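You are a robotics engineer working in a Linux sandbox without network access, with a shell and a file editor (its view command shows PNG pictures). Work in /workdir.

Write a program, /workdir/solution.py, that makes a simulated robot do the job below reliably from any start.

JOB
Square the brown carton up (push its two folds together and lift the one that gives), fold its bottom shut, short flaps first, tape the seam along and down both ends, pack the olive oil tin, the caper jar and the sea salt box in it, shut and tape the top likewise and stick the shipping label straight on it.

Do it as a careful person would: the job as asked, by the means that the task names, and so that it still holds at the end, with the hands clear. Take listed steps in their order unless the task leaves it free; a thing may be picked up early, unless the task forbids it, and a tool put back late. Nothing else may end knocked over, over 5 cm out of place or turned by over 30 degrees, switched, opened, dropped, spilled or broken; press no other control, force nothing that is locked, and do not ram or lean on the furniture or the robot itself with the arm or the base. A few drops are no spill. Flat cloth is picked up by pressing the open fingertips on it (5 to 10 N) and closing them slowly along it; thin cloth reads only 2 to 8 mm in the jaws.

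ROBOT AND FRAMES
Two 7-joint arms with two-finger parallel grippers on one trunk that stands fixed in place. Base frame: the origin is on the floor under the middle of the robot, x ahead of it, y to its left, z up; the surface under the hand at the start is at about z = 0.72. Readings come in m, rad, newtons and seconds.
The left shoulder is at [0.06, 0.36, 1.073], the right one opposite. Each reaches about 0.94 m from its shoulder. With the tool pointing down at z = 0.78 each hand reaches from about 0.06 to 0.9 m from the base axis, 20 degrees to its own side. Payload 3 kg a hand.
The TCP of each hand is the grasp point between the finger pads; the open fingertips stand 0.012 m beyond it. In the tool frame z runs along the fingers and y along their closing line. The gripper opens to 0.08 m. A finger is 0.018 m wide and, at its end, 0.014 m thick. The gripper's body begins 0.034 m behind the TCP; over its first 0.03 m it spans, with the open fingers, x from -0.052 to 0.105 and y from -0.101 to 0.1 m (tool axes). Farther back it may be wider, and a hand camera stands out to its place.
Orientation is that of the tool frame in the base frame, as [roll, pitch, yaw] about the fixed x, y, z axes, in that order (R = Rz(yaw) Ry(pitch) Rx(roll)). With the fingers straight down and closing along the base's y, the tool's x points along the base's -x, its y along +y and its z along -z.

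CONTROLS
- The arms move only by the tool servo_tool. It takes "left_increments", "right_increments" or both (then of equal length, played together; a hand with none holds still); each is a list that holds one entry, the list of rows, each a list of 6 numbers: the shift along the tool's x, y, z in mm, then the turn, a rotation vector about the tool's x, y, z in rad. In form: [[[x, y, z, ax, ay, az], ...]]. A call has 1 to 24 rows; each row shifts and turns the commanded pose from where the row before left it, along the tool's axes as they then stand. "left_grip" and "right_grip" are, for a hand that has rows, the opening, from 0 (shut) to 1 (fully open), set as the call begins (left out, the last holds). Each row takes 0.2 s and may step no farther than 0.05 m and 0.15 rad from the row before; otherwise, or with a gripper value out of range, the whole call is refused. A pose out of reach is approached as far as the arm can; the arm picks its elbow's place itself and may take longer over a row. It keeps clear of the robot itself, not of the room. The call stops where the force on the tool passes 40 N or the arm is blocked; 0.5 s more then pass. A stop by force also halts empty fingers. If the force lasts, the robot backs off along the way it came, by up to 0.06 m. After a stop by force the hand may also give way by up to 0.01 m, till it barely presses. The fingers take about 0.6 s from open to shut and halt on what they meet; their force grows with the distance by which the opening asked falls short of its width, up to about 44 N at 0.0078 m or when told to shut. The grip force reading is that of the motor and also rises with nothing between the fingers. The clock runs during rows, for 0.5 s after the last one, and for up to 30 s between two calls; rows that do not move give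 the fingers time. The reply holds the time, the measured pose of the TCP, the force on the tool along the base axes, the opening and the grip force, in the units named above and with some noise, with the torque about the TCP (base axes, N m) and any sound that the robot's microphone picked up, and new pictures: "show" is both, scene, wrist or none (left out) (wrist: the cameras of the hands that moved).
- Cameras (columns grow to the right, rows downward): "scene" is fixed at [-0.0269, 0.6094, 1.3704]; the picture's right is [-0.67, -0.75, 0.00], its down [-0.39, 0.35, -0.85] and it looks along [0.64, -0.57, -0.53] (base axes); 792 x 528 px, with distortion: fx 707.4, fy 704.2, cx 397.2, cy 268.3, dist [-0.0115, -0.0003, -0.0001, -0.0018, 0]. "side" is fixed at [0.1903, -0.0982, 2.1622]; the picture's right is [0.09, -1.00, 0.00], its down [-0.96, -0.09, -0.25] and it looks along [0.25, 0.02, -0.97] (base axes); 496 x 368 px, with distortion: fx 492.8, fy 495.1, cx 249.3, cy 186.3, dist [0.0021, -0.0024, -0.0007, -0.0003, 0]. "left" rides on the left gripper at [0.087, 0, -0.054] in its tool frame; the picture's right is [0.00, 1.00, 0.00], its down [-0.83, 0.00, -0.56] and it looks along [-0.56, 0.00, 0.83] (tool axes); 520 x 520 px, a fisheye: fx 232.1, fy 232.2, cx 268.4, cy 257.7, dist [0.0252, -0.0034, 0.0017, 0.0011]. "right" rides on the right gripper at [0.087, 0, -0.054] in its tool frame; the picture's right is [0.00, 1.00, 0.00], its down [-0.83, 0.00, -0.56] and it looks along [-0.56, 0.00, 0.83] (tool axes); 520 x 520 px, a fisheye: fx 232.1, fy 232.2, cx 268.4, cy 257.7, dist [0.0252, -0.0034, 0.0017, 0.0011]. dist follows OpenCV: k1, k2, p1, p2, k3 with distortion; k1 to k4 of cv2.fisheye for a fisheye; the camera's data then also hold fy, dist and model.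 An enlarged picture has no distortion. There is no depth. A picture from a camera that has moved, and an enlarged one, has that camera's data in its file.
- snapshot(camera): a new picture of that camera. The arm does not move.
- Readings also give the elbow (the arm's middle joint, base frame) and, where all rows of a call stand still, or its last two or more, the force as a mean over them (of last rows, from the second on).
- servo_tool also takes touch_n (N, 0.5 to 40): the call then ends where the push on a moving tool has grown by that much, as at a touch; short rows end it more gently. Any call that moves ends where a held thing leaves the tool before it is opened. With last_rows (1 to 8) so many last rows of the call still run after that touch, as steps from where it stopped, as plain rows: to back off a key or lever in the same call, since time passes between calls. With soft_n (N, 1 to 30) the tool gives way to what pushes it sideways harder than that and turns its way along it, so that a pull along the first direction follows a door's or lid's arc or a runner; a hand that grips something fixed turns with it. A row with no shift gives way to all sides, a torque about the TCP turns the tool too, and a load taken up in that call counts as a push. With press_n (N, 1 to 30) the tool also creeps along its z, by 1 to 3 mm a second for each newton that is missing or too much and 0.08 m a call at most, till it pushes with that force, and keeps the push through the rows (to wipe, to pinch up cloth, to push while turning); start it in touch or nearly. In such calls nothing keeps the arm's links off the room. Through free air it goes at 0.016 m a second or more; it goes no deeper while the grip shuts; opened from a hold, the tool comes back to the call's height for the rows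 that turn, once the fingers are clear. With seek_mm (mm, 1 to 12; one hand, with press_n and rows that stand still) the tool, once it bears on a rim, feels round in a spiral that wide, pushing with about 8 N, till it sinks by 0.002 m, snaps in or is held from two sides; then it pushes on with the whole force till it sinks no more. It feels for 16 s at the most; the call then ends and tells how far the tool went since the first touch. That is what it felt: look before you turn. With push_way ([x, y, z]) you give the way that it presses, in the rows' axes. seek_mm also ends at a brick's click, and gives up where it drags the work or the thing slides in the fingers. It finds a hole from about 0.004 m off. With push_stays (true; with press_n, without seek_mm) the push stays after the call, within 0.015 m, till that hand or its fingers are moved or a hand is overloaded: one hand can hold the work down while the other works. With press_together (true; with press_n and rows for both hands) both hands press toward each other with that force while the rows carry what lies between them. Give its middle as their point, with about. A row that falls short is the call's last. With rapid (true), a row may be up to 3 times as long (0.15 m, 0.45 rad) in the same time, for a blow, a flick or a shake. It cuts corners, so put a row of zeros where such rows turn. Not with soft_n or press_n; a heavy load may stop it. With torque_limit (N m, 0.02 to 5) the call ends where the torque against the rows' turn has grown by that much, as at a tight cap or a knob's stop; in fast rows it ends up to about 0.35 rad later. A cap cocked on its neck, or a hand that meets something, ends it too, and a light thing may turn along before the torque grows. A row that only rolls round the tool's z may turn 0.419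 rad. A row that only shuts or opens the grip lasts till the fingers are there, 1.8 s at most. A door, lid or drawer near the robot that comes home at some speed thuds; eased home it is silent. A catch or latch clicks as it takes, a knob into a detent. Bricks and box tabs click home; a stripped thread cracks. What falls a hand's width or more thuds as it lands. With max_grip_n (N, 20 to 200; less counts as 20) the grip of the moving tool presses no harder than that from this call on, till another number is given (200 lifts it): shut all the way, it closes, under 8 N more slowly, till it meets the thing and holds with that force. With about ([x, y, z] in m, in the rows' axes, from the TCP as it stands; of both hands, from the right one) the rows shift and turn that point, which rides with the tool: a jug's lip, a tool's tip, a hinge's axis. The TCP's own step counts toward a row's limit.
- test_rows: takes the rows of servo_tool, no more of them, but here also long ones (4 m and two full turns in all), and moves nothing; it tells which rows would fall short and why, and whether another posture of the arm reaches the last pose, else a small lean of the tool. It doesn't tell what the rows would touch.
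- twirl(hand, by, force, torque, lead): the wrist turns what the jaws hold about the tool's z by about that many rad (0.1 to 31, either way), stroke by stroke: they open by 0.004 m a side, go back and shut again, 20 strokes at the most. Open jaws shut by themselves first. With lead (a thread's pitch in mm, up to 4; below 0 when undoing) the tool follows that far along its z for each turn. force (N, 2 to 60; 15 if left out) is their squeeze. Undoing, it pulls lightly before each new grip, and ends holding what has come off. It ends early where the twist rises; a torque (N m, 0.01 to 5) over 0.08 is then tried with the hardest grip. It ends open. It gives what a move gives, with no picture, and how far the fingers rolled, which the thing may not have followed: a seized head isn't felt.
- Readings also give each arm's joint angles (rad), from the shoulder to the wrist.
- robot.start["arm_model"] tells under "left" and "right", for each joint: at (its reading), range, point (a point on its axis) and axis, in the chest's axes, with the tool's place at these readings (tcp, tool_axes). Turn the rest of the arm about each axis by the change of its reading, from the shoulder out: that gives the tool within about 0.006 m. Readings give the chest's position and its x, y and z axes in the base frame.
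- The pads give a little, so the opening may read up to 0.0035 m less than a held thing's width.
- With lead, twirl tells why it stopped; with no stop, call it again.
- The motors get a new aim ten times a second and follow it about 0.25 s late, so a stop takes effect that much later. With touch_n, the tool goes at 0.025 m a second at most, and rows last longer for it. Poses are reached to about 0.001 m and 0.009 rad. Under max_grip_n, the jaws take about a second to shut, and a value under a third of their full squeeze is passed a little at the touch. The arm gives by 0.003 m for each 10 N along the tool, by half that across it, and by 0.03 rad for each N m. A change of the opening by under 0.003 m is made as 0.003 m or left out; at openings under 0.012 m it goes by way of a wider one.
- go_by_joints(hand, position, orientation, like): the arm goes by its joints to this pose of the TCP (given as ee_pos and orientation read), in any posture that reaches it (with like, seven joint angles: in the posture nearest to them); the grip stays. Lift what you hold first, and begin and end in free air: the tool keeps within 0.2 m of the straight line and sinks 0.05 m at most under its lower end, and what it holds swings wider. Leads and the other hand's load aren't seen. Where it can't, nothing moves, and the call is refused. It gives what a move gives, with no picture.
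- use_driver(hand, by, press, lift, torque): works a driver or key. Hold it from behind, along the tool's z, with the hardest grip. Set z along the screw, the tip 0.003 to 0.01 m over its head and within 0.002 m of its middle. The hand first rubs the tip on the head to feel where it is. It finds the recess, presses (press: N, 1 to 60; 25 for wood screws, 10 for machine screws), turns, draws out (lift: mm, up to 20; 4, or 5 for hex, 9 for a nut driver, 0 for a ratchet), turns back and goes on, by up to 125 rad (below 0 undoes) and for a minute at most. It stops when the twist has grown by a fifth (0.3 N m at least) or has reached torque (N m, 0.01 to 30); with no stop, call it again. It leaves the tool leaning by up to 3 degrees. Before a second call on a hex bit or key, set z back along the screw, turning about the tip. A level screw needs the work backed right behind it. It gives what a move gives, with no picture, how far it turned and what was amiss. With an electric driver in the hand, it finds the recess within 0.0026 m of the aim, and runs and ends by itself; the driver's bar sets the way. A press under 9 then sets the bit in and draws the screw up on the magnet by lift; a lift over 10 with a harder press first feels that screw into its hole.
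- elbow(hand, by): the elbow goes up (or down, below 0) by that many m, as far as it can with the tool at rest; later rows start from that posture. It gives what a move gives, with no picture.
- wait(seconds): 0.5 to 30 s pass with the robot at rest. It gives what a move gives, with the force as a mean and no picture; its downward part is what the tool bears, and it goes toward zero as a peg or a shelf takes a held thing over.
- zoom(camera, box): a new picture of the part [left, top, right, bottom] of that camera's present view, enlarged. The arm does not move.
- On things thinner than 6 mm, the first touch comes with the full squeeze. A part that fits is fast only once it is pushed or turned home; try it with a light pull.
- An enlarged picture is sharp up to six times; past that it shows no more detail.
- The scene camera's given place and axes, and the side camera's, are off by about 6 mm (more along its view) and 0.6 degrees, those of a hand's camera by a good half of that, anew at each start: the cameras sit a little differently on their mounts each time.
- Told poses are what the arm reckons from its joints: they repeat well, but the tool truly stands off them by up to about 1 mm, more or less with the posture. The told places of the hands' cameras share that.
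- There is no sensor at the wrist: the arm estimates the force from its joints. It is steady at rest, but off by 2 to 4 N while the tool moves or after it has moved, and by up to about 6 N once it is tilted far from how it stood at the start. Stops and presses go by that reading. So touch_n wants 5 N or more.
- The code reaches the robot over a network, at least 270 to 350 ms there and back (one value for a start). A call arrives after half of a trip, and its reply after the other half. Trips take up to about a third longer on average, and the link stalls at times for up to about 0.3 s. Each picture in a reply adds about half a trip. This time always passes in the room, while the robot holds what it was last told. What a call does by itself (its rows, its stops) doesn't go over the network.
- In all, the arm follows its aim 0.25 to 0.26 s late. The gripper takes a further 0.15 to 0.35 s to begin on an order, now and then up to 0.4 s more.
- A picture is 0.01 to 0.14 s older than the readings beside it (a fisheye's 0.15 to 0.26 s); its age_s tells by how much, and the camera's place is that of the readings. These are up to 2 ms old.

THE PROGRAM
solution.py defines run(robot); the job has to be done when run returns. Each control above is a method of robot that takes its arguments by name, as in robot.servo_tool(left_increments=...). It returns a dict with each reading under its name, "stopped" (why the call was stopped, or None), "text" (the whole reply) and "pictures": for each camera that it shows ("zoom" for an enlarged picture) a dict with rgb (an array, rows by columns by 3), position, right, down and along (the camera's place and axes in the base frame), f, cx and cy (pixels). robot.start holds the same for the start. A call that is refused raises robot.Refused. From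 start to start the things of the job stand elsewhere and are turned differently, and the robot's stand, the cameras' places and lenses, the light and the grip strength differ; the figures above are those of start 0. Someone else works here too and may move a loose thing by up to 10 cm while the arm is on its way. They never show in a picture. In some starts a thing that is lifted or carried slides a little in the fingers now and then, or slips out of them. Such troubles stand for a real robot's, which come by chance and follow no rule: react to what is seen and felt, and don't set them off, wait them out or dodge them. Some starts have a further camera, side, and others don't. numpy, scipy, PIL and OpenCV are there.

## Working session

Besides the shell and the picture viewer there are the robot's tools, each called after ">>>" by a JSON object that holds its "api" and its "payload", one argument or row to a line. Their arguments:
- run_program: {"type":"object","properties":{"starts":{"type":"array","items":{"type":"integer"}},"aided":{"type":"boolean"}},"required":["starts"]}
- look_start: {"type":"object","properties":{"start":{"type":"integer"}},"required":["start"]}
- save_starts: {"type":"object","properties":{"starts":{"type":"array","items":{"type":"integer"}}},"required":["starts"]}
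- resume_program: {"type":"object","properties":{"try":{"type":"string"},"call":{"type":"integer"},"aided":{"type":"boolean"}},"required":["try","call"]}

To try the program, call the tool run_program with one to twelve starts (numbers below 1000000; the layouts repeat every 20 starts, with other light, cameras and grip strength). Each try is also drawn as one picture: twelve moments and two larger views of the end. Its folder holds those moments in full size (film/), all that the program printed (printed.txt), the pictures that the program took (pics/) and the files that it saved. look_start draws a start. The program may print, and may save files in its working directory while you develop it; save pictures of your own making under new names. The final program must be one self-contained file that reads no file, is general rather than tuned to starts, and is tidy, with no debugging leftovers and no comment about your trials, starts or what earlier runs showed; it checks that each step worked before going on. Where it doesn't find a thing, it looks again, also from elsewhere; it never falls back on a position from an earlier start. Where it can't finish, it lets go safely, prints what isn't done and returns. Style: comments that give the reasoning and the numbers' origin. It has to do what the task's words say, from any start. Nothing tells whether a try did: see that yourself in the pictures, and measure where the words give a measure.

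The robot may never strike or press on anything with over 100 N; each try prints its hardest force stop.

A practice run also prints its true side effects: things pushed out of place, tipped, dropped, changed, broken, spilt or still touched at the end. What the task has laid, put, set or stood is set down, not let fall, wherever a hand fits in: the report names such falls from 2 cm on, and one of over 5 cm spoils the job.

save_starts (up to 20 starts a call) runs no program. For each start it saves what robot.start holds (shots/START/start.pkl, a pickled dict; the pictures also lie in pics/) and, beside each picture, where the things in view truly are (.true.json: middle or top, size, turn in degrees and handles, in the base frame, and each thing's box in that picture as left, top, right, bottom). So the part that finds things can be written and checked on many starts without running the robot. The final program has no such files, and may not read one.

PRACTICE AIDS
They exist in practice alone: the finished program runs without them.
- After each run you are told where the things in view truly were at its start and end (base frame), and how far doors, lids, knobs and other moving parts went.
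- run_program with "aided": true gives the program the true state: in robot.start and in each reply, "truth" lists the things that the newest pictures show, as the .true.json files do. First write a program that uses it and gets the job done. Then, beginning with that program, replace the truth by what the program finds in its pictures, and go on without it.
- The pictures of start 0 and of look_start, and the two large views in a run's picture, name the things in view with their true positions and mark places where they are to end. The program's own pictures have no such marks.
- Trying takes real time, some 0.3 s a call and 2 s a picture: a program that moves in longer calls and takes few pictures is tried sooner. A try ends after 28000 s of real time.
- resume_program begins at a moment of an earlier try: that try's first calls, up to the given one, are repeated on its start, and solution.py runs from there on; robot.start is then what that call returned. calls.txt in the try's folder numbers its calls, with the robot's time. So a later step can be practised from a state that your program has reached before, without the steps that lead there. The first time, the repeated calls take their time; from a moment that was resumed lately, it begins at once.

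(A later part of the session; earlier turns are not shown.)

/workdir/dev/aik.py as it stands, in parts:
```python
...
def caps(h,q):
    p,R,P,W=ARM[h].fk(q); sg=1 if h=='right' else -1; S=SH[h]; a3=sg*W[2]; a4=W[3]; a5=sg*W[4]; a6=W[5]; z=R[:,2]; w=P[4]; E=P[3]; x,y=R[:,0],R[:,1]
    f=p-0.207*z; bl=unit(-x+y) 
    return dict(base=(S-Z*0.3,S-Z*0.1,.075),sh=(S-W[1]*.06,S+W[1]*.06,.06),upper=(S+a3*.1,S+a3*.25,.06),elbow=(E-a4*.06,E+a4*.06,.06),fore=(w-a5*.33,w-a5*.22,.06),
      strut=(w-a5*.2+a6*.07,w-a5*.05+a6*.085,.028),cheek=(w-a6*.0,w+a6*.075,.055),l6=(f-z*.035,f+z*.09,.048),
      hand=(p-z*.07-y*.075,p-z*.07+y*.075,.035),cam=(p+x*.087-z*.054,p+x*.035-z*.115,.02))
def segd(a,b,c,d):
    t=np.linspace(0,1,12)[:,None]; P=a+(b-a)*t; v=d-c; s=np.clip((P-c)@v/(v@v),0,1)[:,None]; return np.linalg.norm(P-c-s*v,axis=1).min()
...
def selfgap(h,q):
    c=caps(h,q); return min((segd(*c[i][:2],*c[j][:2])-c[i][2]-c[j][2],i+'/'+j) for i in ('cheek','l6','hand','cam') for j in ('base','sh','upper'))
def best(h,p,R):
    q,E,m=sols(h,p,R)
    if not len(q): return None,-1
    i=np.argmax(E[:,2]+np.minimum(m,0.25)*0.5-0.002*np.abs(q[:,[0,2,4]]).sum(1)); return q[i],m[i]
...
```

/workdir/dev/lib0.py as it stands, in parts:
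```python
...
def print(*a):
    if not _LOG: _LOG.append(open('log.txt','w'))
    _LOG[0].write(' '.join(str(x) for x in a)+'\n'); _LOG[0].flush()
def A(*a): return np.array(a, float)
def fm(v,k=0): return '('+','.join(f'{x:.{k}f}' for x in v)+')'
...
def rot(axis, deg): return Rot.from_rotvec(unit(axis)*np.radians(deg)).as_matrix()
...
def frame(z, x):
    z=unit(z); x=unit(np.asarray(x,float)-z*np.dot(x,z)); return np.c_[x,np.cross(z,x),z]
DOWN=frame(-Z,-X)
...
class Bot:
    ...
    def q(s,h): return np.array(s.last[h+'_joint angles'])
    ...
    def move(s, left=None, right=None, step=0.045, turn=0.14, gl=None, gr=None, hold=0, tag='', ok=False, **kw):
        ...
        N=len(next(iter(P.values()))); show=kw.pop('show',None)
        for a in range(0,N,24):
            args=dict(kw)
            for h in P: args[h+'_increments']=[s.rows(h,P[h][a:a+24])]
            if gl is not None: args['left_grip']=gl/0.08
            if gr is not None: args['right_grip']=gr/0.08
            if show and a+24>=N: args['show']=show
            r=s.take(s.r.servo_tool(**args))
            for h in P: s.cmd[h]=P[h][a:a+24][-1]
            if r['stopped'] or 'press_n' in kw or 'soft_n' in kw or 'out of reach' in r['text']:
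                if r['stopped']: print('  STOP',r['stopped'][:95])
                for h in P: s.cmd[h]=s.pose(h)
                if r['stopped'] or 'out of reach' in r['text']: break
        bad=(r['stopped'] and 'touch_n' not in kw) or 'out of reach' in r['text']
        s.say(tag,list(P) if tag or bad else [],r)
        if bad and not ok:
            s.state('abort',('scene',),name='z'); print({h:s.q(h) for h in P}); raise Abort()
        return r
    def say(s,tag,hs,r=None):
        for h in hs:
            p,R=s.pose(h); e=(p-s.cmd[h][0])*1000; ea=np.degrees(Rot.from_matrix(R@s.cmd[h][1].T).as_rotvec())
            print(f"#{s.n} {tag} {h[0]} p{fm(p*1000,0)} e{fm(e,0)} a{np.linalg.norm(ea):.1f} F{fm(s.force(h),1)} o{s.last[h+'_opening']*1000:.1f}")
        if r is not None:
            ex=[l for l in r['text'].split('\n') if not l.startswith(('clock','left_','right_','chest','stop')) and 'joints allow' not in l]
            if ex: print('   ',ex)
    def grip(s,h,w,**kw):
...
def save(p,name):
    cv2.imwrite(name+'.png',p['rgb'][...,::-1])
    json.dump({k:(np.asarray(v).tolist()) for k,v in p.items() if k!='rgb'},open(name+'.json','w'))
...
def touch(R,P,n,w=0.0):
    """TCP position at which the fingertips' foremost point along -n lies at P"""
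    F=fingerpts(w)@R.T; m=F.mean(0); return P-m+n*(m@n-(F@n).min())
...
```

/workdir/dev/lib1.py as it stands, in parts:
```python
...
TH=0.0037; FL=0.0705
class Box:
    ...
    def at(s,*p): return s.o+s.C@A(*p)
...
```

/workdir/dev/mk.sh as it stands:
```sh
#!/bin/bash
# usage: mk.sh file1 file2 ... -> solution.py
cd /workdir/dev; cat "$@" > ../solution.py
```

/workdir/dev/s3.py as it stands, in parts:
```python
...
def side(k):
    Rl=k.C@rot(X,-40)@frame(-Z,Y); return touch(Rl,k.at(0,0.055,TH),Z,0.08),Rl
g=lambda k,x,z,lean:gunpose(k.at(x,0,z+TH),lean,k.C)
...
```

>>> {"api": "resume_program", "payload": {
  "try": "036_start5",
  "call": 92,
  "aided": true
}}

```text
start 5: the program ran to its end; ended at 288 s after 32 calls; force stops 0; side effects: order gun is still touched; picture: runs/039_start5/film.png
truly, at the start (base frame, m): brown carton middle [0.518, -0.125, 0.722], turned -90.0 degrees; olive oil tin middle [0.422, 0.16, 0.74], turned -38.0 degrees; brown carton inside top [0.473, -0.125, 0.793], turned -90.0 degrees; caper jar middle [0.596, 0.136, 0.753], turned -19.0 degrees; sea salt box middle [0.755, 0.088, 0.74], turned -99.0 degrees; shipping label middle [0.743, -0.045, 0.795], turned -90.0 degrees; brown carton back top flap middle [0.604, -0.265, 0.731], turned to 0.0 degrees (shut 90.0, open 0.0); brown carton back wall middle [0.518, -0.265, 0.731], turned to 178.0 degrees (shut 90.0, open 0.0); brown carton front top flap middle [0.604, -0.125, 0.722], turned to 0.0 degrees (shut 90.0, open 0.0); green lid middle [0.513, 0.265, 0.732], turned -90.0 degrees; brown carton right top flap middle [0.6, -0.3, 0.724], turned to -0.0 degrees (shut 90.0, open 0.0); brown carton left top flap middle [0.6, -0.09, 0.728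], turned to 0.0 degrees (shut 90.0, open 0.0); blue lid middle [0.598, 0.265, 0.732], turned -90.0 degrees; brown carton right wall middle [0.518, -0.3, 0.724], turned to 2.0 degrees (shut 90.0, open 0.0); brown carton left wall middle [0.518, -0.09, 0.728], turned to 2.0 degrees (shut 90.0, open 0.0); black lid middle [0.428, 0.265, 0.732], turned -90.0 degrees
truly, at the end (base frame, m): brown carton middle [0.518, -0.264, 0.841], turned 24.0 degrees; olive oil tin middle [0.422, 0.16, 0.74], turned -38.0 degrees; brown carton inside top [0.488, -0.198, 0.886], turned 24.0 degrees; caper jar middle [0.596, 0.136, 0.753], turned -19.0 degrees; sea salt box middle [0.755, 0.088, 0.74], turned -99.0 degrees; shipping label middle [0.743, -0.045, 0.795], turned -90.0 degrees; brown carton right bottom flap middle [0.555, -0.166, 0.888], turned to 90.0 degrees (shut 90.0, open 0.0); red tape gun middle [0.536, -0.449, 1.112], turned 117.0 degrees; brown carton right wall middle [0.588, -0.153, 0.841], turned to 87.4 degrees (shut 90.0, open 0.0); brown carton back bottom flap middle [0.479, -0.163, 0.892], turned to 90.3 degrees (shut 90.0, open 0.0); brown carton front bottom flap middle [0.503, -0.231, 0.892], turned to 90.3 degrees (shut 90.0, open 0.0); brown carton back wall middle [0.464, -0.13, 0.841], turned to 92.6 degrees (shut 90.0, open 0.0); brown carton right top flap middle [0.588, -0.153, 0.759], turned to -0.0 degrees (shut 90.0, open 0.0); brown carton left bottom flap middle [0.427, -0.228, 0.888], turned to 90.0 degrees (shut 90.0, open 0.0); brown carton back top flap middle [0.464, -0.131, 0.755], turned to 0.9 degrees (shut 90.0, open 0.0); label feeder middle [0.769, -0.045, 0.757], turned -90.0 degrees
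truly, parts that move: brown carton back top flap turns from 90 (shut) to 0 (open) degrees: 0 at the start, 0 to 2.6 on the way, 0.9 at the end; brown carton back wall turns from 90 (shut) to 0 (open) degrees: 178 at the start, 91.6 to 178 on the way, 92.6 at the end; brown carton front top flap turns from 90 (shut) to 0 (open) degrees: 0 at the start, -0.7 to 1.4 on the way, 1.4 at the end; brown carton right top flap turns from 90 (shut) to 0 (open) degrees: -0 at the start, -0 to -0 on the way, -0 at the end; brown carton left top flap turns from 90 (shut) to 0 (open) degrees: 0 at the start, 0 to 0 on the way, 0 at the end; brown carton right wall turns from 90 (shut) to 0 (open) degrees: 2 at the start, 2 to 88.4 on the way, 87.4 at the end; brown carton left wall turns from 90 (shut) to 0 (open) degrees: 2 at the start, 2 to 88.4 on the way, 87.4 at the end; brown carton left bottom flap turns from 90 (shut) to 0 (open) degrees: 78.2 at the start, 78.1 to 96.2 on the way, 90 at the end
```

```bash
cd /workdir; dev/L; dev/M 2 500 'a?' 'z*'
```

```text
/workdir/runs/039_start5
#1 near r p(714,-101,1014) e(-0,-1,0) a0.2 F(-0.6,-0.8,-3.7) o22.1
    ['the right upper arm leant on something, up to 10 N']
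#2 on r p(697,-110,1015) e(2,-1,1) a1.6 F(5.2,0.3,-2.7) o22.4
    ['the right upper arm leant on something, up to 10 N', 'heard: rip']
#3 up r p(696,-110,1029) e(1,-1,0) a1.4 F(5.8,-0.3,-4.1) o22.4
    ['heard: rip']
#4 up r p(696,-110,1045) e(1,-1,1) a1.3 F(4.0,-0.3,-2.2) o22.4
    ['heard: rip']
#5 up r p(696,-109,1060) e(1,-0,1) a1.3 F(5.4,0.3,-4.0) o22.4
#6 corner r p(650,-130,1092) e(0,-1,1) a0.6 F(4.7,0.5,0.0) o22.4
    ['heard: rip']
#7 top r p(565,-167,1102) e(-1,-1,3) a0.5 F(3.0,-0.9,4.5) o22.1
    ['heard: rip, rip, rip']
#11 side l p(465,-139,908) e(1,1,6) a0.3 F(2.2,-1.5,10.1) o80.0
#13 edge r p(337,-270,1091) e(0,-1,2) a0.7 F(2.0,-0.1,5.0) o22.1
    ['heard: rip']
#15 round r p(250,-311,1029) e(2,-3,1) a1.3 F(8.2,-2.8,1.9) o26.2
    ['the right upper arm leant on something, up to 11 N']
#16 in r p(256,-305,1026) e(-0,-1,0) a0.3 F(0.5,-1.5,-2.9) o25.6
    ['the right upper arm leant on something, up to 7 N']
#17 leg r p(256,-305,1009) e(0,-1,0) a0.3 F(1.1,-0.9,-2.1) o25.6
#18 leg r p(256,-306,984) e(-0,-1,1) a0.3 F(-0.5,0.7,-0.5) o25.6
#19 leg r p(255,-306,962) e(-1,-1,0) a0.3 F(0.2,-2.2,-1.1) o25.6
    ['heard: snap']
[-0.763  0.045  0.269  2.766  0.677  1.822 -0.745]
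#20 cut50 r p(267,-301,974) e(-0,-2,1) a0.4 F(0.4,-0.7,-4.2) o25.6
#21 cut46 r p(277,-296,983) e(0,-2,1) a0.3 F(2.3,-2.1,-2.4) o25.6
#22 cut42 r p(286,-291,992) e(-1,-1,1) a0.2 F(-4.5,-1.9,1.3) o25.3
#23 cut38 r p(296,-287,999) e(-2,-1,2) a0.5 F(-8.3,-4.1,3.4) o25.3
#24 off r p(240,-313,985) e(-0,-2,1) a0.2 F(0.7,-1.1,-3.9) o24.6
   [off] C(519,-264,841) yaw25.0 tilt90 kbf=90.3 ktf=0.8 kw=92.6 fbf=90.3 lbf=90.0 lw=87.4 rbf=90.0 rw=87.4 
```

View /tmp/a.jpg

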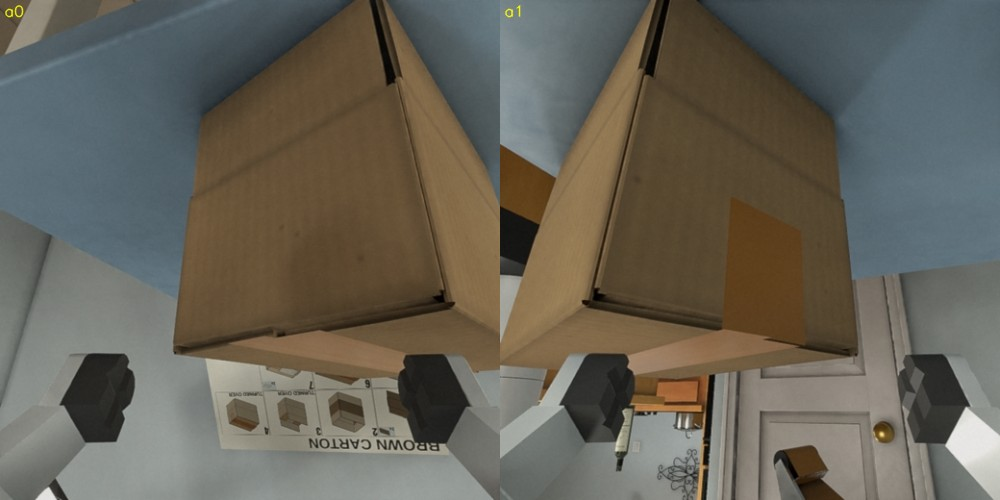

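```bash
cd /workdir/dev
python3 - <<'E'
s=open('lib0.py').read()
s=s.replace("            for h in P: s.cmd[h]=P[h][a:a+24][-1]\n","            for h in P: s.cmd[h]=P[h][a:a+24][-1]\n            if a+24<N: s.say('',[],r)\n")
s=s.replace("if ex: print('   ',ex)","if ex: print('   ',s.n,ex,*([fm(s.q(h),2) for h in s.cmd] if 'leant' in r['text'] else []))")
open('lib0.py','w').write(s)
E
cat > s6.py <<'E'
from s3 import *
def guncaps(P):
    Gw=P[1]@DOWN.T; o=P[0]-Gw@TG; at=lambda *v:o+Gw@A(*v)
    return dict(handle=(at(-.055,0,0),at(.06,0,0),.018),roll=(at(.119,.025,0),at(.121,.025,0),.058),nose=(at(.17,-.01,0),at(.225,-.032,0),.03))
def mind(Aa,Bb): return min((segd(*a[:2],*b[:2])-a[2]-b[2],i+'/'+j) for i,a in Aa.items() for j,b in Bb.items())
def ev(l,P):
    ql,ml=best('left',*l); qr,mr=best('right',*P)
    if ql is None or qr is None: return (-.099,'ik'),0
    Lc,Rc,Gc=caps('left',ql),caps('right',qr),guncaps(P); S=SH['right']
    own=dict(S=(S,S+Z*.001,.13),upper=Rc['upper'],base=Rc['base'])
    return min(mind(Lc,{**Rc,**Gc}),mind(own,{**Gc,'cam':Rc['cam'],'hand':Rc['hand']}),selfgap('right',qr)),min(ml,mr)
def both(k,x,lam,sg=-1):
    Rl=k.C@rot(Y,-lam)@frame(-Z,sg*X); return touch(Rl,k.at(x,0,TH),Z,0.05),Rl
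if __name__=='__main__':
  k=Box((.49,-.198),24,.892); print(ev(both(k,-.085,25),g(k,E+r,-.045,-25)),ev(side(k),g(k,-E-r-.004,0,55)))
  for top in (0.892,0.821):
   for c in ((.46,-.2),(.5,-.2),(.5,-.13),(.54,-.2),(.5,-.27)):
    for yaw in (25,35,45,55):
        k=Box(c,yaw,top); s=f'{top} {c} {yaw} '
        for x,lam in ((-.085,25),(-.085,5),(-.05,0),(-.05,-15)):
            o=min(ev(both(k,x,lam),P) for P in (g(k,E+r,-.035,-25),g(k,.06,r,-25))); s+=f'{o[0][0]*1000:4.0f} {o[0][1]:12s}{o[1]*100:3.0f}|'
        o=min(ev(side(k),P) for P in (g(k,-E-r,0,52),g(k,-E-r,-.07,52))); s+=f'| end {o[0][0]*1000:4.0f} {o[0][1]:12s}{o[1]*100:3.0f}'
        print(s)
E
python3 s6.py
```

```text
((np.float64(0.005713091146500607), 'l6/elbow'), np.float64(0.2572889887640457)) ((np.float64(-0.021797228103016025), 'S/handle'), np.float64(0.250449544405154))
0.892 (0.46, -0.2) 25   30 l6/elbow     26|  22 l6/elbow     45|  54 l6/elbow     64|  37 l6/hand      77|| end  -35 S/handle     23
0.892 (0.46, -0.2) 35   -7 l6/elbow     26| -29 l6/elbow     32|   5 l6/elbow     45|  32 l6/fore      71|| end   -8 S/handle     28
0.892 (0.46, -0.2) 45  -60 cheek/elbow  26| -49 l6/elbow     26| -17 l6/fore      26| -10 l6/fore      51|| end   38 S/handle     26
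0.892 (0.46, -0.2) 55  -59 l6/elbow     26| -57 l6/elbow     26| -20 l6/fore      26|  -4 l6/fore      32|| end   52 hand/roll    26
0.892 (0.5, -0.2) 25  -30 l6/elbow     26| -29 l6/elbow     51|  19 l6/elbow     64|  37 l6/hand      71|| end    4 S/handle     30
0.892 (0.5, -0.2) 35  -59 l6/elbow     26| -51 l6/elbow     39|   2 l6/elbow     51|  27 l6/fore      58|| end   31 S/handle     33
0.892 (0.5, -0.2) 45  -91 l6/elbow     26| -55 l6/elbow     26| -24 l6/fore      32|   5 l6/fore      51|| end   52 hand/roll    34
0.892 (0.5, -0.2) 55  -98 cheek/elbow  26| -90 cheek/elbow  26| -65 l6/fore      26| -28 l6/fore      39|| end   52 hand/roll    32
0.892 (0.5, -0.13) 25    5 l6/elbow     26|  27 l6/elbow     58|  66 hand/nose    64|  37 l6/hand      64|| end   27 S/cam        21
0.892 (0.5, -0.13) 35  -70 l6/elbow     26| -28 l6/elbow     39|  28 l6/elbow     51|  37 l6/hand      64|| end   35 S/handle     25
0.892 (0.5, -0.13) 45 -100 l6/elbow     26| -39 l6/elbow     26|  -4 l6/fore      39|  20 l6/fore      39|| end   52 hand/roll    24
0.892 (0.5, -0.13) 55  -99 ik            0| -99 ik            0| -99 ik            0| -99 ik            0|| end   52 hand/roll    28
0.892 (0.54, -0.2) 25  -60 l6/elbow     26| -10 l6/elbow     45|  28 l6/fore      64|  37 l6/hand      64|| end   43 S/handle     41
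0.892 (0.54, -0.2) 35  -99 ik            0| -99 ik            0| -99 ik            0| -99 ik            0|| end   52 hand/roll    38
0.892 (0.54, -0.2) 45  -99 ik            0| -99 ik            0| -99 ik            0| -99 ik            0|| end   52 hand/roll    37
0.892 (0.54, -0.2) 55  -99 ik            0| -99 ik            0| -99 ik            0| -99 ik            0|| end   52 hand/roll    45
0.892 (0.5, -0.27) 25  -26 l6/elbow     26| -36 l6/elbow     51|   8 l6/elbow     58|  37 l6/hand      71|| end    9 S/handle     44
0.892 (0.5, -0.27) 35  -79 cheek/elbow  26| -60 l6/elbow     32| -33 l6/fore      45| -17 l6/fore      58|| end   52 hand/roll    42
0.892 (0.5, -0.27) 45  -99 ik            0| -60 cheek/elbow  26| -41 l6/fore      26| -15 l6/fore      45|| end   52 hand/roll    61
0.892 (0.5, -0.27) 55  -99 ik            0| -99 ik            0| -74 l6/fore      26| -49 l6/fore      26|| end   52 hand/roll    51
0.821 (0.46, -0.2) 25   41 cheek/elbow  26|  12 l6/elbow     45|  32 l6/elbow     64|  37 l6/hand      90|| end  -26 S/handle     23
0.821 (0.46, -0.2) 35   32 l6/elbow     26|   5 l6/elbow     32|  27 l6/elbow     45|  37 l6/hand      71|| end   -0 S/handle     29
0.821 (0.46, -0.2) 45  -19 cheek/elbow  26| -23 l6/elbow     26|  -2 l6/elbow     26|  15 l6/fore      58|| end   44 S/handle     29
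0.821 (0.46, -0.2) 55  -42 cheek/elbow  26| -37 l6/elbow     26| -14 l6/elbow     26| -13 l6/fore      39|| end   52 hand/roll    25
0.821 (0.5, -0.2) 25    9 l6/elbow     26|  -3 l6/elbow     51|  33 l6/elbow     64|  37 l6/hand      77|| end   11 S/handle     32
0.821 (0.5, -0.2) 35  -28 l6/elbow     26| -39 l6/elbow     39|   4 l6/elbow     51|  33 l6/fore      57|| end   37 S/handle     51
0.821 (0.5, -0.2) 45  -75 l6/elbow     26| -60 l6/elbow     26| -24 l6/fore      32|   0 l6/fore      45|| end   52 hand/roll    26
0.821 (0.5, -0.2) 55  -99 ik            0| -99 ik            0| -99 ik            0| -99 ik            0|| end   52 hand/roll    28
0.821 (0.5, -0.13) 25   31 l6/elbow     26|  38 l6/elbow     58|  66 hand/nose    71|  37 l6/hand      77|| end   33 S/cam        24
0.821 (0.5, -0.13) 35  -49 l6/elbow     26| -32 l6/elbow     39|  20 l6/elbow     50|  37 l6/hand      71|| end   41 S/handle     38
0.821 (0.5, -0.13) 45  -99 ik            0| -99 ik            0| -99 ik            0| -99 ik            0|| end   52 hand/roll    25
0.821 (0.5, -0.13) 55  -99 ik            0| -99 ik            0| -99 ik            0| -99 ik            0|| end   52 hand/roll    26
0.821 (0.54, -0.2) 25  -54 l6/elbow     26| -22 l6/elbow     42|  31 l6/elbow     42|  37 l6/hand      71|| end   49 S/handle     42
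0.821 (0.54, -0.2) 35  -99 ik            0| -99 ik            0| -99 ik            0| -99 ik            0|| end   52 hand/roll    25
0.821 (0.54, -0.2) 45  -99 ik            0| -99 ik            0| -99 ik            0| -99 ik            0|| end   52 hand/roll    25
0.821 (0.54, -0.2) 55  -99 ik            0| -99 ik            0| -99 ik            0| -99 ik            0|| end   52 hand/roll    26
0.821 (0.5, -0.27) 25    9 l6/elbow     26| -10 l6/elbow     51|  22 l6/elbow     64|  37 l6/hand      72|| end   15 S/handle     44
0.821 (0.5, -0.27) 35  -47 cheek/elbow  26| -45 l6/elbow     32| -13 l6/elbow     45|   1 l6/fore      60|| end   52 hand/roll    31
0.821 (0.5, -0.27) 45  -99 ik            0| -58 l6/elbow     26| -25 l6/fore      26|  -9 l6/fore      45|| end   52 hand/roll    26
0.821 (0.5, -0.27) 55  -99 ik            0| -99 ik            0| -54 l6/fore      26| -44 l6/fore      32|| end   52 hand/roll    32
```

```bash
cd /workdir/dev
cat > e31.py <<'E'
def main(b):
    tr={}
    for i,(l,r) in enumerate([((0.55,0.10,1.2),(0.55,-0.40,1.2)),((0.62,0.02,1.08),(0.62,-0.36,1.08))]):
        x=b.move(left=(A(*l),DOWN),right=(A(*r),DOWN),hold=2,show='wrist')
        for h in ('left','right'): save(x['pictures'][h],f'v{i}_{h}')
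        tr.update(b.truth)
    json.dump(tr,open('truth.json','w'))
E
./mk.sh lib0.py lib1.py e31.py
```

```text
(no output)
```

>>> {"api": "run_program", "payload": {
  "starts": [0,1,2,3,4,5,6,7,8,9,10,11],
  "aided": true
}}

```text
start 0: the program ran to its end; ended at 6 s after 2 calls; force stops 0; side effects: none; picture: runs/040_start0/film.png
truly, at the start (base frame, m): brown carton middle [0.5, -0.024, 0.722], turned -61.0 degrees; olive oil tin middle [0.42, 0.186, 0.74], turned -87.0 degrees; brown carton inside top [0.461, -0.046, 0.793], turned -61.0 degrees; caper jar middle [0.762, 0.175, 0.753], turned -163.0 degrees; sea salt box middle [0.631, 0.162, 0.74], turned 100.0 degrees; shipping label middle [0.782, 0.058, 0.795], turned -89.0 degrees; blue lid middle [0.598, 0.365, 0.732], turned -90.0 degrees; green lid middle [0.513, 0.365, 0.732], turned -90.0 degrees; salt pot middle [0.598, 0.44, 0.743], turned -90.0 degrees; oil cruet middle [0.683, 0.44, 0.767], turned -90.0 degrees; oregano pot middle [0.513, 0.44, 0.743], turned -90.0 degrees; yellow stopper middle [0.683, 0.365, 0.733], turned -90.0 degrees; red tape gun middle [0.555, -0.354, 0.749], turned 11.0 degrees; black lid middle [0.428, 0.365, 0.732], turned -90.0 degrees; pepper pot middle [0.428, 0.44, 0.743], turned -90.0 degrees; brown carton back wall middle [0.568, -0.146, 0.731], turned to 178.0 degrees (shut 90.0, open 0.0)
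truly, at the end (base frame, m): brown carton middle [0.5, -0.024, 0.722], turned -61.0 degrees; olive oil tin middle [0.42, 0.186, 0.74], turned -87.0 degrees; brown carton inside top [0.461, -0.046, 0.793], turned -61.0 degrees; caper jar middle [0.762, 0.175, 0.753], turned -163.0 degrees; sea salt box middle [0.631, 0.162, 0.74], turned 100.0 degrees; shipping label middle [0.782, 0.058, 0.795], turned -89.0 degrees; red tape gun middle [0.555, -0.354, 0.749], turned 11.0 degrees; brown carton left top flap middle [0.554, 0.047, 0.728], turned to 0.0 degrees (shut 90.0, open 0.0); brown carton front top flap middle [0.575, 0.018, 0.722], turned to 0.0 degrees (shut 90.0, open 0.0); brown carton back top flap middle [0.643, -0.104, 0.731], turned to 0.0 degrees (shut 90.0, open 0.0); label feeder middle [0.808, 0.058, 0.757], turned -89.0 degrees; brown carton left wall middle [0.482, 0.006, 0.728], turned to 2.0 degrees (shut 90.0, open 0.0); brown carton back wall middle [0.568, -0.146, 0.731], turned to 178.0 degrees (shut 90.0, open 0.0); brown carton back bottom flap middle [0.493, -0.189, 0.731], turned to 0.0 degrees (shut 90.0, open 0.0); brown carton left bottom flap middle [0.411, -0.034, 0.728], turned to 0.0 degrees (shut 90.0, open 0.0); brown carton front bottom flap middle [0.424, -0.067, 0.722], turned to 0.0 degrees (shut 90.0, open 0.0)
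truly, parts that move: brown carton back wall turns from 90 (shut) to 0 (open) degrees: 178 at the start, 178 to 178 on the way, 178 at the end; brown carton left top flap turns from 90 (shut) to 0 (open) degrees: 0 at the start, 0 to 0 on the way, 0 at the end; brown carton front top flap turns from 90 (shut) to 0 (open) degrees: 0 at the start, 0 to 0 on the way, 0 at the end; brown carton back top flap turns from 90 (shut) to 0 (open) degrees: 0 at the start, 0 to 0 on the way, 0 at the end; brown carton left wall turns from 90 (shut) to 0 (open) degrees: 2 at the start, 2 to 2 on the way, 2 at the end; brown carton back bottom flap turns from 90 (shut) to 0 (open) degrees: 0 at the start, 0 to 0 on the way, 0 at the end; brown carton left bottom flap turns from 90 (shut) to 0 (open) degrees: 0 at the start, 0 to 0 on the way, 0 at the end; brown carton front bottom flap turns from 90 (shut) to 0 (open) degrees: 0 at the start, 0 to 0 on the way, 0 at the end

start 1: the program ran to its end; ended at 5 s after 2 calls; force stops 0; side effects: none; picture: runs/040_start1/film.png
truly, at the start (base frame, m): brown carton middle [0.524, -0.131, 0.722], turned -102.0 degrees; olive oil tin middle [0.454, 0.08, 0.74], turned -110.0 degrees; brown carton inside top [0.481, -0.121, 0.793], turned -102.0 degrees; caper jar middle [0.764, 0.087, 0.753], turned 89.0 degrees; sea salt box middle [0.608, 0.108, 0.74], turned -26.0 degrees; shipping label middle [0.711, -0.043, 0.795], turned -76.0 degrees; green lid middle [0.513, 0.265, 0.732], turned -90.0 degrees; blue lid middle [0.598, 0.265, 0.732], turned -90.0 degrees; black lid middle [0.428, 0.265, 0.732], turned -90.0 degrees; brown carton back wall middle [0.495, -0.267, 0.731], turned to 178.0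 degrees (shut 90.0, open 0.0); brown carton right wall middle [0.488, -0.302, 0.724], turned to 2.0 degrees (shut 90.0, open 0.0); brown carton back top flap middle [0.58, -0.285, 0.731], turned to 0.0 degrees (shut 90.0, open 0.0); oregano pot middle [0.513, 0.34, 0.743], turned -90.0 degrees; yellow stopper middle [0.683, 0.265, 0.733], turned -90.0 degrees; brown carton right top flap middle [0.569, -0.319, 0.724], turned to -0.0 degrees (shut 90.0, open 0.0); brown carton back bottom flap middle [0.411, -0.25, 0.731], turned to 0.0 degrees (shut 90.0, open 0.0)
truly, at the end (base frame, m): olive oil tin middle [0.454, 0.08, 0.74], turned -110.0 degrees; brown carton inside top [0.481, -0.121, 0.793], turned -102.0 degrees; caper jar middle [0.764, 0.087, 0.753], turned 89.0 degrees; sea salt box middle [0.608, 0.108, 0.74], turned -26.0 degrees; shipping label middle [0.711, -0.043, 0.795], turned -76.0 degrees; label feeder middle [0.736, -0.037, 0.757], turned -76.0 degrees; red tape gun middle [0.531, -0.462, 0.749], turned 10.0 degrees; brown carton back top flap middle [0.58, -0.285, 0.731], turned to 0.0 degrees (shut 90.0, open 0.0); brown carton right top flap middle [0.569, -0.319, 0.724], turned to -0.0 degrees (shut 90.0, open 0.0); brown carton left top flap middle [0.612, -0.113, 0.728], turned to 0.0 degrees (shut 90.0, open 0.0); brown carton left wall middle [0.531, -0.096, 0.728], turned to 2.0 degrees (shut 90.0, open 0.0); brown carton back wall middle [0.495, -0.267, 0.731], turned to 178.0 degrees (shut 90.0, open 0.0); brown carton right wall middle [0.488, -0.302, 0.724], turned to 2.0 degrees (shut 90.0, open 0.0); brown carton front top flap middle [0.609, -0.148, 0.722], turned to 0.0 degrees (shut 90.0, open 0.0); brown carton left bottom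 flap middle [0.451, -0.079, 0.728], turned to 0.0 degrees (shut 90.0, open 0.0); carton leaflet middle [0.925, -0.327, 0.853], turned -92.0 degrees
truly, parts that move: brown carton back wall turns from 90 (shut) to 0 (open) degrees: 178 at the start, 178 to 178 on the way, 178 at the end; brown carton right wall turns from 90 (shut) to 0 (open) degrees: 2 at the start, 2 to 2 on the way, 2 at the end; brown carton back top flap turns from 90 (shut) to 0 (open) degrees: 0 at the start, 0 to 0 on the way, 0 at the end; brown carton right top flap turns from 90 (shut) to 0 (open) degrees: -0 at the start, -0 to -0 on the way, -0 at the end; brown carton back bottom flap turns from 90 (shut) to 0 (open) degrees: 0 at the start, 0 to 0 on the way, 0 at the end; brown carton left top flap turns from 90 (shut) to 0 (open) degrees: 0 at the start, 0 to 0 on the way, 0 at the end; brown carton left wall turns from 90 (shut) to 0 (open) degrees: 2 at the start, 2 to 2 on the way, 2 at the end; brown carton front top flap turns from 90 (shut) to 0 (open) degrees: 0 at the start, 0 to 0 on the way, 0 at the end

start 2: the program ran to its end; ended at 6 s after 2 calls; force stops 0; side effects: none; picture: runs/040_start2/film.png
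truly, at the start (base frame, m): brown carton middle [0.532, -0.028, 0.722], turned -72.0 degrees; olive oil tin middle [0.485, 0.247, 0.74], turned 9.0 degrees; brown carton inside top [0.49, -0.042, 0.793], turned -72.0 degrees; caper jar middle [0.587, 0.157, 0.753], turned -26.0 degrees; sea salt box middle [0.831, 0.198, 0.74], turned 160.0 degrees; shipping label middle [0.747, 0.074, 0.795], turned -87.0 degrees; brown carton back wall middle [0.575, -0.161, 0.731], turned to 178.0 degrees (shut 90.0, open 0.0); brown carton back top flap middle [0.657, -0.135, 0.731], turned to 0.0 degrees (shut 90.0, open 0.0); brown carton right wall middle [0.586, -0.195, 0.724], turned to 2.0 degrees (shut 90.0, open 0.0); brown carton right top flap middle [0.664, -0.17, 0.724], turned to -0.0 degrees (shut 90.0, open 0.0); brown carton back bottom flap middle [0.493, -0.188, 0.731], turned to 0.0 degrees (shut 90.0, open 0.0); brown carton right bottom flap middle [0.507, -0.22, 0.724], turned to -0.0 degrees (shut 90.0, open 0.0); brown carton front top flap middle [0.614, -0.002, 0.722], turned to 0.0 degrees (shut 90.0, open 0.0); brown carton left wall middle [0.521, 0.005, 0.728], turned to 2.0 degrees (shut 90.0, open 0.0); brown carton left top flap middle [0.6, 0.031, 0.728], turned to 0.0 degrees (shut 90.0, open 0.0); brown carton front bottom flap middle [0.45, -0.054, 0.722], turned to 0.0 degrees (shut 90.0, open 0.0)
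truly, at the end (base frame, m): olive oil tin middle [0.485, 0.247, 0.74], turned 9.0 degrees; brown carton inside top [0.49, -0.042, 0.793], turned -72.0 degrees; caper jar middle [0.587, 0.157, 0.753], turned -26.0 degrees; sea salt box middle [0.831, 0.198, 0.74], turned 160.0 degrees; shipping label middle [0.747, 0.074, 0.795], turned -87.0 degrees; red tape gun middle [0.635, -0.372, 0.749], turned 11.0 degrees; brown carton left top flap middle [0.6, 0.031, 0.728], turned to 0.0 degrees (shut 90.0, open 0.0); brown carton front top flap middle [0.614, -0.002, 0.722], turned to 0.0 degrees (shut 90.0, open 0.0); label feeder middle [0.773, 0.076, 0.757], turned -87.0 degrees; brown carton left wall middle [0.521, 0.005, 0.728], turned to 2.0 degrees (shut 90.0, open 0.0); brown carton back top flap middle [0.657, -0.135, 0.731], turned to 0.0 degrees (shut 90.0, open 0.0); brown carton right wall middle [0.586, -0.195, 0.724], turned to 2.0 degrees (shut 90.0, open 0.0); brown carton left bottom flap middle [0.443, -0.02, 0.728], turned to 0.0 degrees (shut 90.0, open 0.0); brown carton back wall middle [0.575, -0.161, 0.731], turned to 178.0 degrees (shut 90.0, open 0.0); brown carton right bottom flap middle [0.507, -0.22, 0.724], turned to -0.0 degrees (shut 90.0, open 0.0); brown carton front bottom flap middle [0.45, -0.054, 0.722], turned to 0.0 degrees (shut 90.0, open 0.0)
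truly, parts that move: brown carton back wall turns from 90 (shut) to 0 (open) degrees: 178 at the start, 178 to 178 on the way, 178 at the end; brown carton back top flap turns from 90 (shut) to 0 (open) degrees: 0 at the start, 0 to 0 on the way, 0 at the end; brown carton right wall turns from 90 (shut) to 0 (open) degrees: 2 at the start, 2 to 2 on the way, 2 at the end; brown carton right top flap turns from 90 (shut) to 0 (open) degrees: -0 at the start, -0 to -0 on the way, -0 at the end; brown carton back bottom flap turns from 90 (shut) to 0 (open) degrees: 0 at the start, 0 to 0 on the way, 0 at the end; brown carton right bottom flap turns from 90 (shut) to 0 (open) degrees: -0 at the start, -0 to -0 on the way, -0 at the end; brown carton front top flap turns from 90 (shut) to 0 (open) degrees: 0 at the start, 0 to 0 on the way, 0 at the end; brown carton left wall turns from 90 (shut) to 0 (open) degrees: 2 at the start, 2 to 2 on the way, 2 at the end

start 3: the program ran to its end; ended at 5 s after 2 calls; force stops 0; side effects: none; picture: runs/040_start3/film.png
truly, at the start (base frame, m): brown carton middle [0.481, -0.206, 0.722], turned -63.0 degrees; olive oil tin middle [0.469, 0.108, 0.74], turned 25.0 degrees; brown carton inside top [0.442, -0.226, 0.793], turned -63.0 degrees; caper jar middle [0.479, -0.016, 0.753], turned 133.0 degrees; sea salt box middle [0.794, 0.011, 0.74], turned -42.0 degrees; shipping label middle [0.729, -0.117, 0.795], turned -98.0 degrees; brown carton back bottom flap middle [0.468, -0.37, 0.731], turned to 0.0 degrees (shut 90.0, open 0.0); brown carton back wall middle [0.545, -0.33, 0.731], turned to 178.0 degrees (shut 90.0, open 0.0); brown carton front bottom flap middle [0.405, -0.245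, 0.722], turned to 0.0 degrees (shut 90.0, open 0.0); brown carton left bottom flap middle [0.392, -0.212, 0.728], turned to 0.0 degrees (shut 90.0, open 0.0); brown carton left wall middle [0.465, -0.174, 0.728], turned to 2.0 degrees (shut 90.0, open 0.0); brown carton back top flap middle [0.622, -0.291, 0.731], turned to 0.0 degrees (shut 90.0, open 0.0); yellow stopper middle [0.683, 0.215, 0.733], turned -90.0 degrees; oil cruet middle [0.683, 0.29, 0.767], turned -90.0 degrees; brown carton front top flap middle [0.558, -0.166, 0.722], turned to 0.0 degrees (shut 90.0, open 0.0); blue lid middle [0.598, 0.215, 0.732], turned -90.0 degrees
truly, at the end (base frame, m): brown carton middle [0.481, -0.206, 0.722], turned -63.0 degrees; olive oil tin middle [0.469, 0.108, 0.74], turned 25.0 degrees; brown carton inside top [0.442, -0.226, 0.793], turned -63.0 degrees; caper jar middle [0.479, -0.016, 0.753], turned 133.0 degrees; sea salt box middle [0.794, 0.011, 0.74], turned -42.0 degrees; shipping label middle [0.729, -0.117, 0.795], turned -98.0 degrees; brown carton back top flap middle [0.622, -0.291, 0.731], turned to 0.0 degrees (shut 90.0, open 0.0); brown carton back wall middle [0.545, -0.33, 0.731], turned to 178.0 degrees (shut 90.0, open 0.0); red tape gun middle [0.603, -0.51, 0.749], turned 12.0 degrees; label feeder middle [0.754, -0.121, 0.757], turned -98.0 degrees; brown carton back bottom flap middle [0.468, -0.37, 0.731], turned to 0.0 degrees (shut 90.0, open 0.0); brown carton left top flap middle [0.539, -0.137, 0.728], turned to 0.0 degrees (shut 90.0, open 0.0); yellow stopper middle [0.683, 0.215, 0.733], turned -90.0 degrees; blue lid middle [0.598, 0.215, 0.732], turned -90.0 degrees; brown carton front top flap middle [0.558, -0.166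, 0.722], turned to 0.0 degrees (shut 90.0, open 0.0); green lid middle [0.513, 0.215, 0.732], turned -90.0 degrees
truly, parts that move: brown carton back bottom flap turns from 90 (shut) to 0 (open) degrees: 0 at the start, 0 to 0 on the way, 0 at the end; brown carton back wall turns from 90 (shut) to 0 (open) degrees: 178 at the start, 178 to 178 on the way, 178 at the end; brown carton front bottom flap turns from 90 (shut) to 0 (open) degrees: 0 at the start, 0 to 0 on the way, 0 at the end; brown carton left bottom flap turns from 90 (shut) to 0 (open) degrees: 0 at the start, 0 to 0 on the way, 0 at the end; brown carton left wall turns from 90 (shut) to 0 (open) degrees: 2 at the start, 2 to 2 on the way, 2 at the end; brown carton back top flap turns from 90 (shut) to 0 (open) degrees: 0 at the start, 0 to 0 on the way, 0 at the end; brown carton front top flap turns from 90 (shut) to 0 (open) degrees: 0 at the start, 0 to 0 on the way, 0 at the end; brown carton left top flap turns from 90 (shut) to 0 (open) degrees: 0 at the start, 0 to 0 on the way, 0 at the end

start 4: the program ran to its end; ended at 5 s after 2 calls; force stops 0; side effects: none; picture: runs/040_start4/film.png
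truly, at the start (base frame, m): brown carton middle [0.552, -0.034, 0.722], turned -95.0 degrees; olive oil tin middle [0.421, 0.143, 0.74], turned -178.0 degrees; brown carton inside top [0.508, -0.03, 0.793], turned -95.0 degrees; caper jar middle [0.358, 0.236, 0.753], turned 135.0 degrees; sea salt box middle [0.583, 0.157, 0.74], turned -43.0 degrees; shipping label middle [0.704, 0.076, 0.795], turned -69.0 degrees; green lid middle [0.463, 0.365, 0.732], turned -90.0 degrees; blue lid middle [0.548, 0.365, 0.732], turned -90.0 degrees; black lid middle [0.378, 0.365, 0.732], turned -90.0 degrees; yellow stopper middle [0.633, 0.365, 0.733], turned -90.0 degrees; oregano pot middle [0.463, 0.44, 0.743], turned -90.0 degrees; salt pot middle [0.548, 0.44, 0.743], turned -90.0 degrees; brown carton back top flap middle [0.626, -0.181, 0.731], turned to 0.0 degrees (shut 90.0, open 0.0); oil cruet middle [0.633, 0.44, 0.767], turned -90.0 degrees; brown carton back wall middle [0.54, -0.173, 0.731], turned to 178.0 degrees (shut 90.0, open 0.0); pepper pot middle [0.378, 0.44, 0.743], turned -90.0 degrees
truly, at the end (base frame, m): olive oil tin middle [0.421, 0.143, 0.74], turned -178.0 degrees; brown carton inside top [0.508, -0.03, 0.793], turned -95.0 degrees; caper jar middle [0.358, 0.236, 0.753], turned 135.0 degrees; sea salt box middle [0.583, 0.157, 0.74], turned -43.0 degrees; shipping label middle [0.704, 0.076, 0.795], turned -69.0 degrees; red tape gun middle [0.594, -0.363, 0.749], turned 6.0 degrees; label feeder middle [0.728, 0.086, 0.757], turned -69.0 degrees; brown carton left top flap middle [0.638, -0.006, 0.728], turned to 0.0 degrees (shut 90.0, open 0.0); brown carton left wall middle [0.556, 0.001, 0.728], turned to 2.0 degrees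 (shut 90.0, open 0.0); brown carton front top flap middle [0.638, -0.041, 0.722], turned to 0.0 degrees (shut 90.0, open 0.0); brown carton left bottom flap middle [0.473, 0.009, 0.728], turned to 0.0 degrees (shut 90.0, open 0.0); brown carton front bottom flap middle [0.466, -0.026, 0.722], turned to 0.0 degrees (shut 90.0, open 0.0); brown carton back top flap middle [0.626, -0.181, 0.731], turned to 0.0 degrees (shut 90.0, open 0.0); brown carton right wall middle [0.537, -0.208, 0.724], turned to 2.0 degrees (shut 90.0, open 0.0); carton leaflet middle [0.885, -0.221, 0.853], turned -90.0 degrees; brown carton back wall middle [0.54, -0.173, 0.731], turned to 178.0 degrees (shut 90.0, open 0.0)
truly, parts that move: brown carton back top flap turns from 90 (shut) to 0 (open) degrees: 0 at the start, 0 to 0 on the way, 0 at the end; brown carton back wall turns from 90 (shut) to 0 (open) degrees: 178 at the start, 178 to 178 on the way, 178 at the end; brown carton left top flap turns from 90 (shut) to 0 (open) degrees: 0 at the start, 0 to 0 on the way, 0 at the end; brown carton left wall turns from 90 (shut) to 0 (open) degrees: 2 at the start, 2 to 2 on the way, 2 at the end; brown carton front top flap turns from 90 (shut) to 0 (open) degrees: 0 at the start, 0 to 0 on the way, 0 at the end; brown carton left bottom flap turns from 90 (shut) to 0 (open) degrees: 0 at the start, 0 to 0 on the way, 0 at the end; brown carton front bottom flap turns from 90 (shut) to 0 (open) degrees: 0 at the start, 0 to 0 on the way, 0 at the end; brown carton right wall turns from 90 (shut) to 0 (open) degrees: 2 at the start, 2 to 2 on the way, 2 at the end

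start 5: the program ran to its end; ended at 5 s after 2 calls; force stops 0; side effects: none; picture: runs/040_start5/film.png
truly, at the start (base frame, m): brown carton middle [0.518, -0.125, 0.722], turned -90.0 degrees; olive oil tin middle [0.422, 0.16, 0.74], turned -38.0 degrees; brown carton inside top [0.473, -0.125, 0.793], turned -90.0 degrees; caper jar middle [0.596, 0.136, 0.753], turned -19.0 degrees; sea salt box middle [0.755, 0.088, 0.74], turned -99.0 degrees; shipping label middle [0.743, -0.045, 0.795], turned -90.0 degrees; brown carton back top flap middle [0.604, -0.265, 0.731], turned to 0.0 degrees (shut 90.0, open 0.0); brown carton back wall middle [0.518, -0.265, 0.731], turned to 178.0 degrees (shut 90.0, open 0.0); brown carton front top flap middle [0.604, -0.125, 0.722], turned to 0.0 degrees (shut 90.0, open 0.0); green lid middle [0.513, 0.265, 0.732], turned -90.0 degrees; brown carton right top flap middle [0.6, -0.3, 0.724], turned to -0.0 degrees (shut 90.0, open 0.0); brown carton left top flap middle [0.6, -0.09, 0.728], turned to 0.0 degrees (shut 90.0, open 0.0); blue lid middle [0.598, 0.265, 0.732], turned -90.0 degrees; brown carton right wall middle [0.518, -0.3, 0.724], turned to 2.0 degrees (shut 90.0, open 0.0); brown carton left wall middle [0.518, -0.09, 0.728], turned to 2.0 degrees (shut 90.0, open 0.0); black lid middle [0.428, 0.265, 0.732], turned -90.0 degrees
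truly, at the end (base frame, m): brown carton middle [0.518, -0.125, 0.722], turned -90.0 degrees; olive oil tin middle [0.422, 0.16, 0.74], turned -38.0 degrees; brown carton inside top [0.473, -0.125, 0.793], turned -90.0 degrees; caper jar middle [0.596, 0.136, 0.753], turned -19.0 degrees; sea salt box middle [0.755, 0.088, 0.74], turned -99.0 degrees; shipping label middle [0.743, -0.045, 0.795], turned -90.0 degrees; red tape gun middle [0.552, -0.476, 0.749], turned 10.0 degrees; brown carton right top flap middle [0.6, -0.3, 0.724], turned to -0.0 degrees (shut 90.0, open 0.0); brown carton back top flap middle [0.604, -0.265, 0.731], turned to 0.0 degrees (shut 90.0, open 0.0); label feeder middle [0.769, -0.045, 0.757], turned -90.0 degrees; brown carton left top flap middle [0.6, -0.09, 0.728], turned to 0.0 degrees (shut 90.0, open 0.0); brown carton right wall middle [0.518, -0.3, 0.724], turned to 2.0 degrees (shut 90.0, open 0.0); brown carton back wall middle [0.518, -0.265, 0.731], turned to 178.0 degrees (shut 90.0, open 0.0); brown carton left wall middle [0.518, -0.09, 0.728], turned to 2.0 degrees (shut 90.0, open 0.0); brown carton front top flap middle [0.604, -0.125, 0.722], turned to 0.0 degrees (shut 90.0, open 0.0); brown carton right bottom flap middle [0.435, -0.3, 0.724], turned to -0.0 degrees (shut 90.0, open 0.0)
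truly, parts that move: brown carton back top flap turns from 90 (shut) to 0 (open) degrees: 0 at the start, 0 to 0 on the way, 0 at the end; brown carton back wall turns from 90 (shut) to 0 (open) degrees: 178 at the start, 178 to 178 on the way, 178 at the end; brown carton front top flap turns from 90 (shut) to 0 (open) degrees: 0 at the start, 0 to 0 on the way, 0 at the end; brown carton right top flap turns from 90 (shut) to 0 (open) degrees: -0 at the start, -0 to -0 on the way, -0 at the end; brown carton left top flap turns from 90 (shut) to 0 (open) degrees: 0 at the start, 0 to 0 on the way, 0 at the end; brown carton right wall turns from 90 (shut) to 0 (open) degrees: 2 at the start, 2 to 2 on the way, 2 at the end; brown carton left wall turns from 90 (shut) to 0 (open) degrees: 2 at the start, 2 to 2 on the way, 2 at the end; brown carton right bottom flap turns from 90 (shut) to 0 (open) degrees: -0 at the start, -0 to -0 on the way, -0 at the end

start 6: the program ran to its end; ended at 5 s after 2 calls; force stops 0; side effects: none; picture: runs/040_start6/film.png
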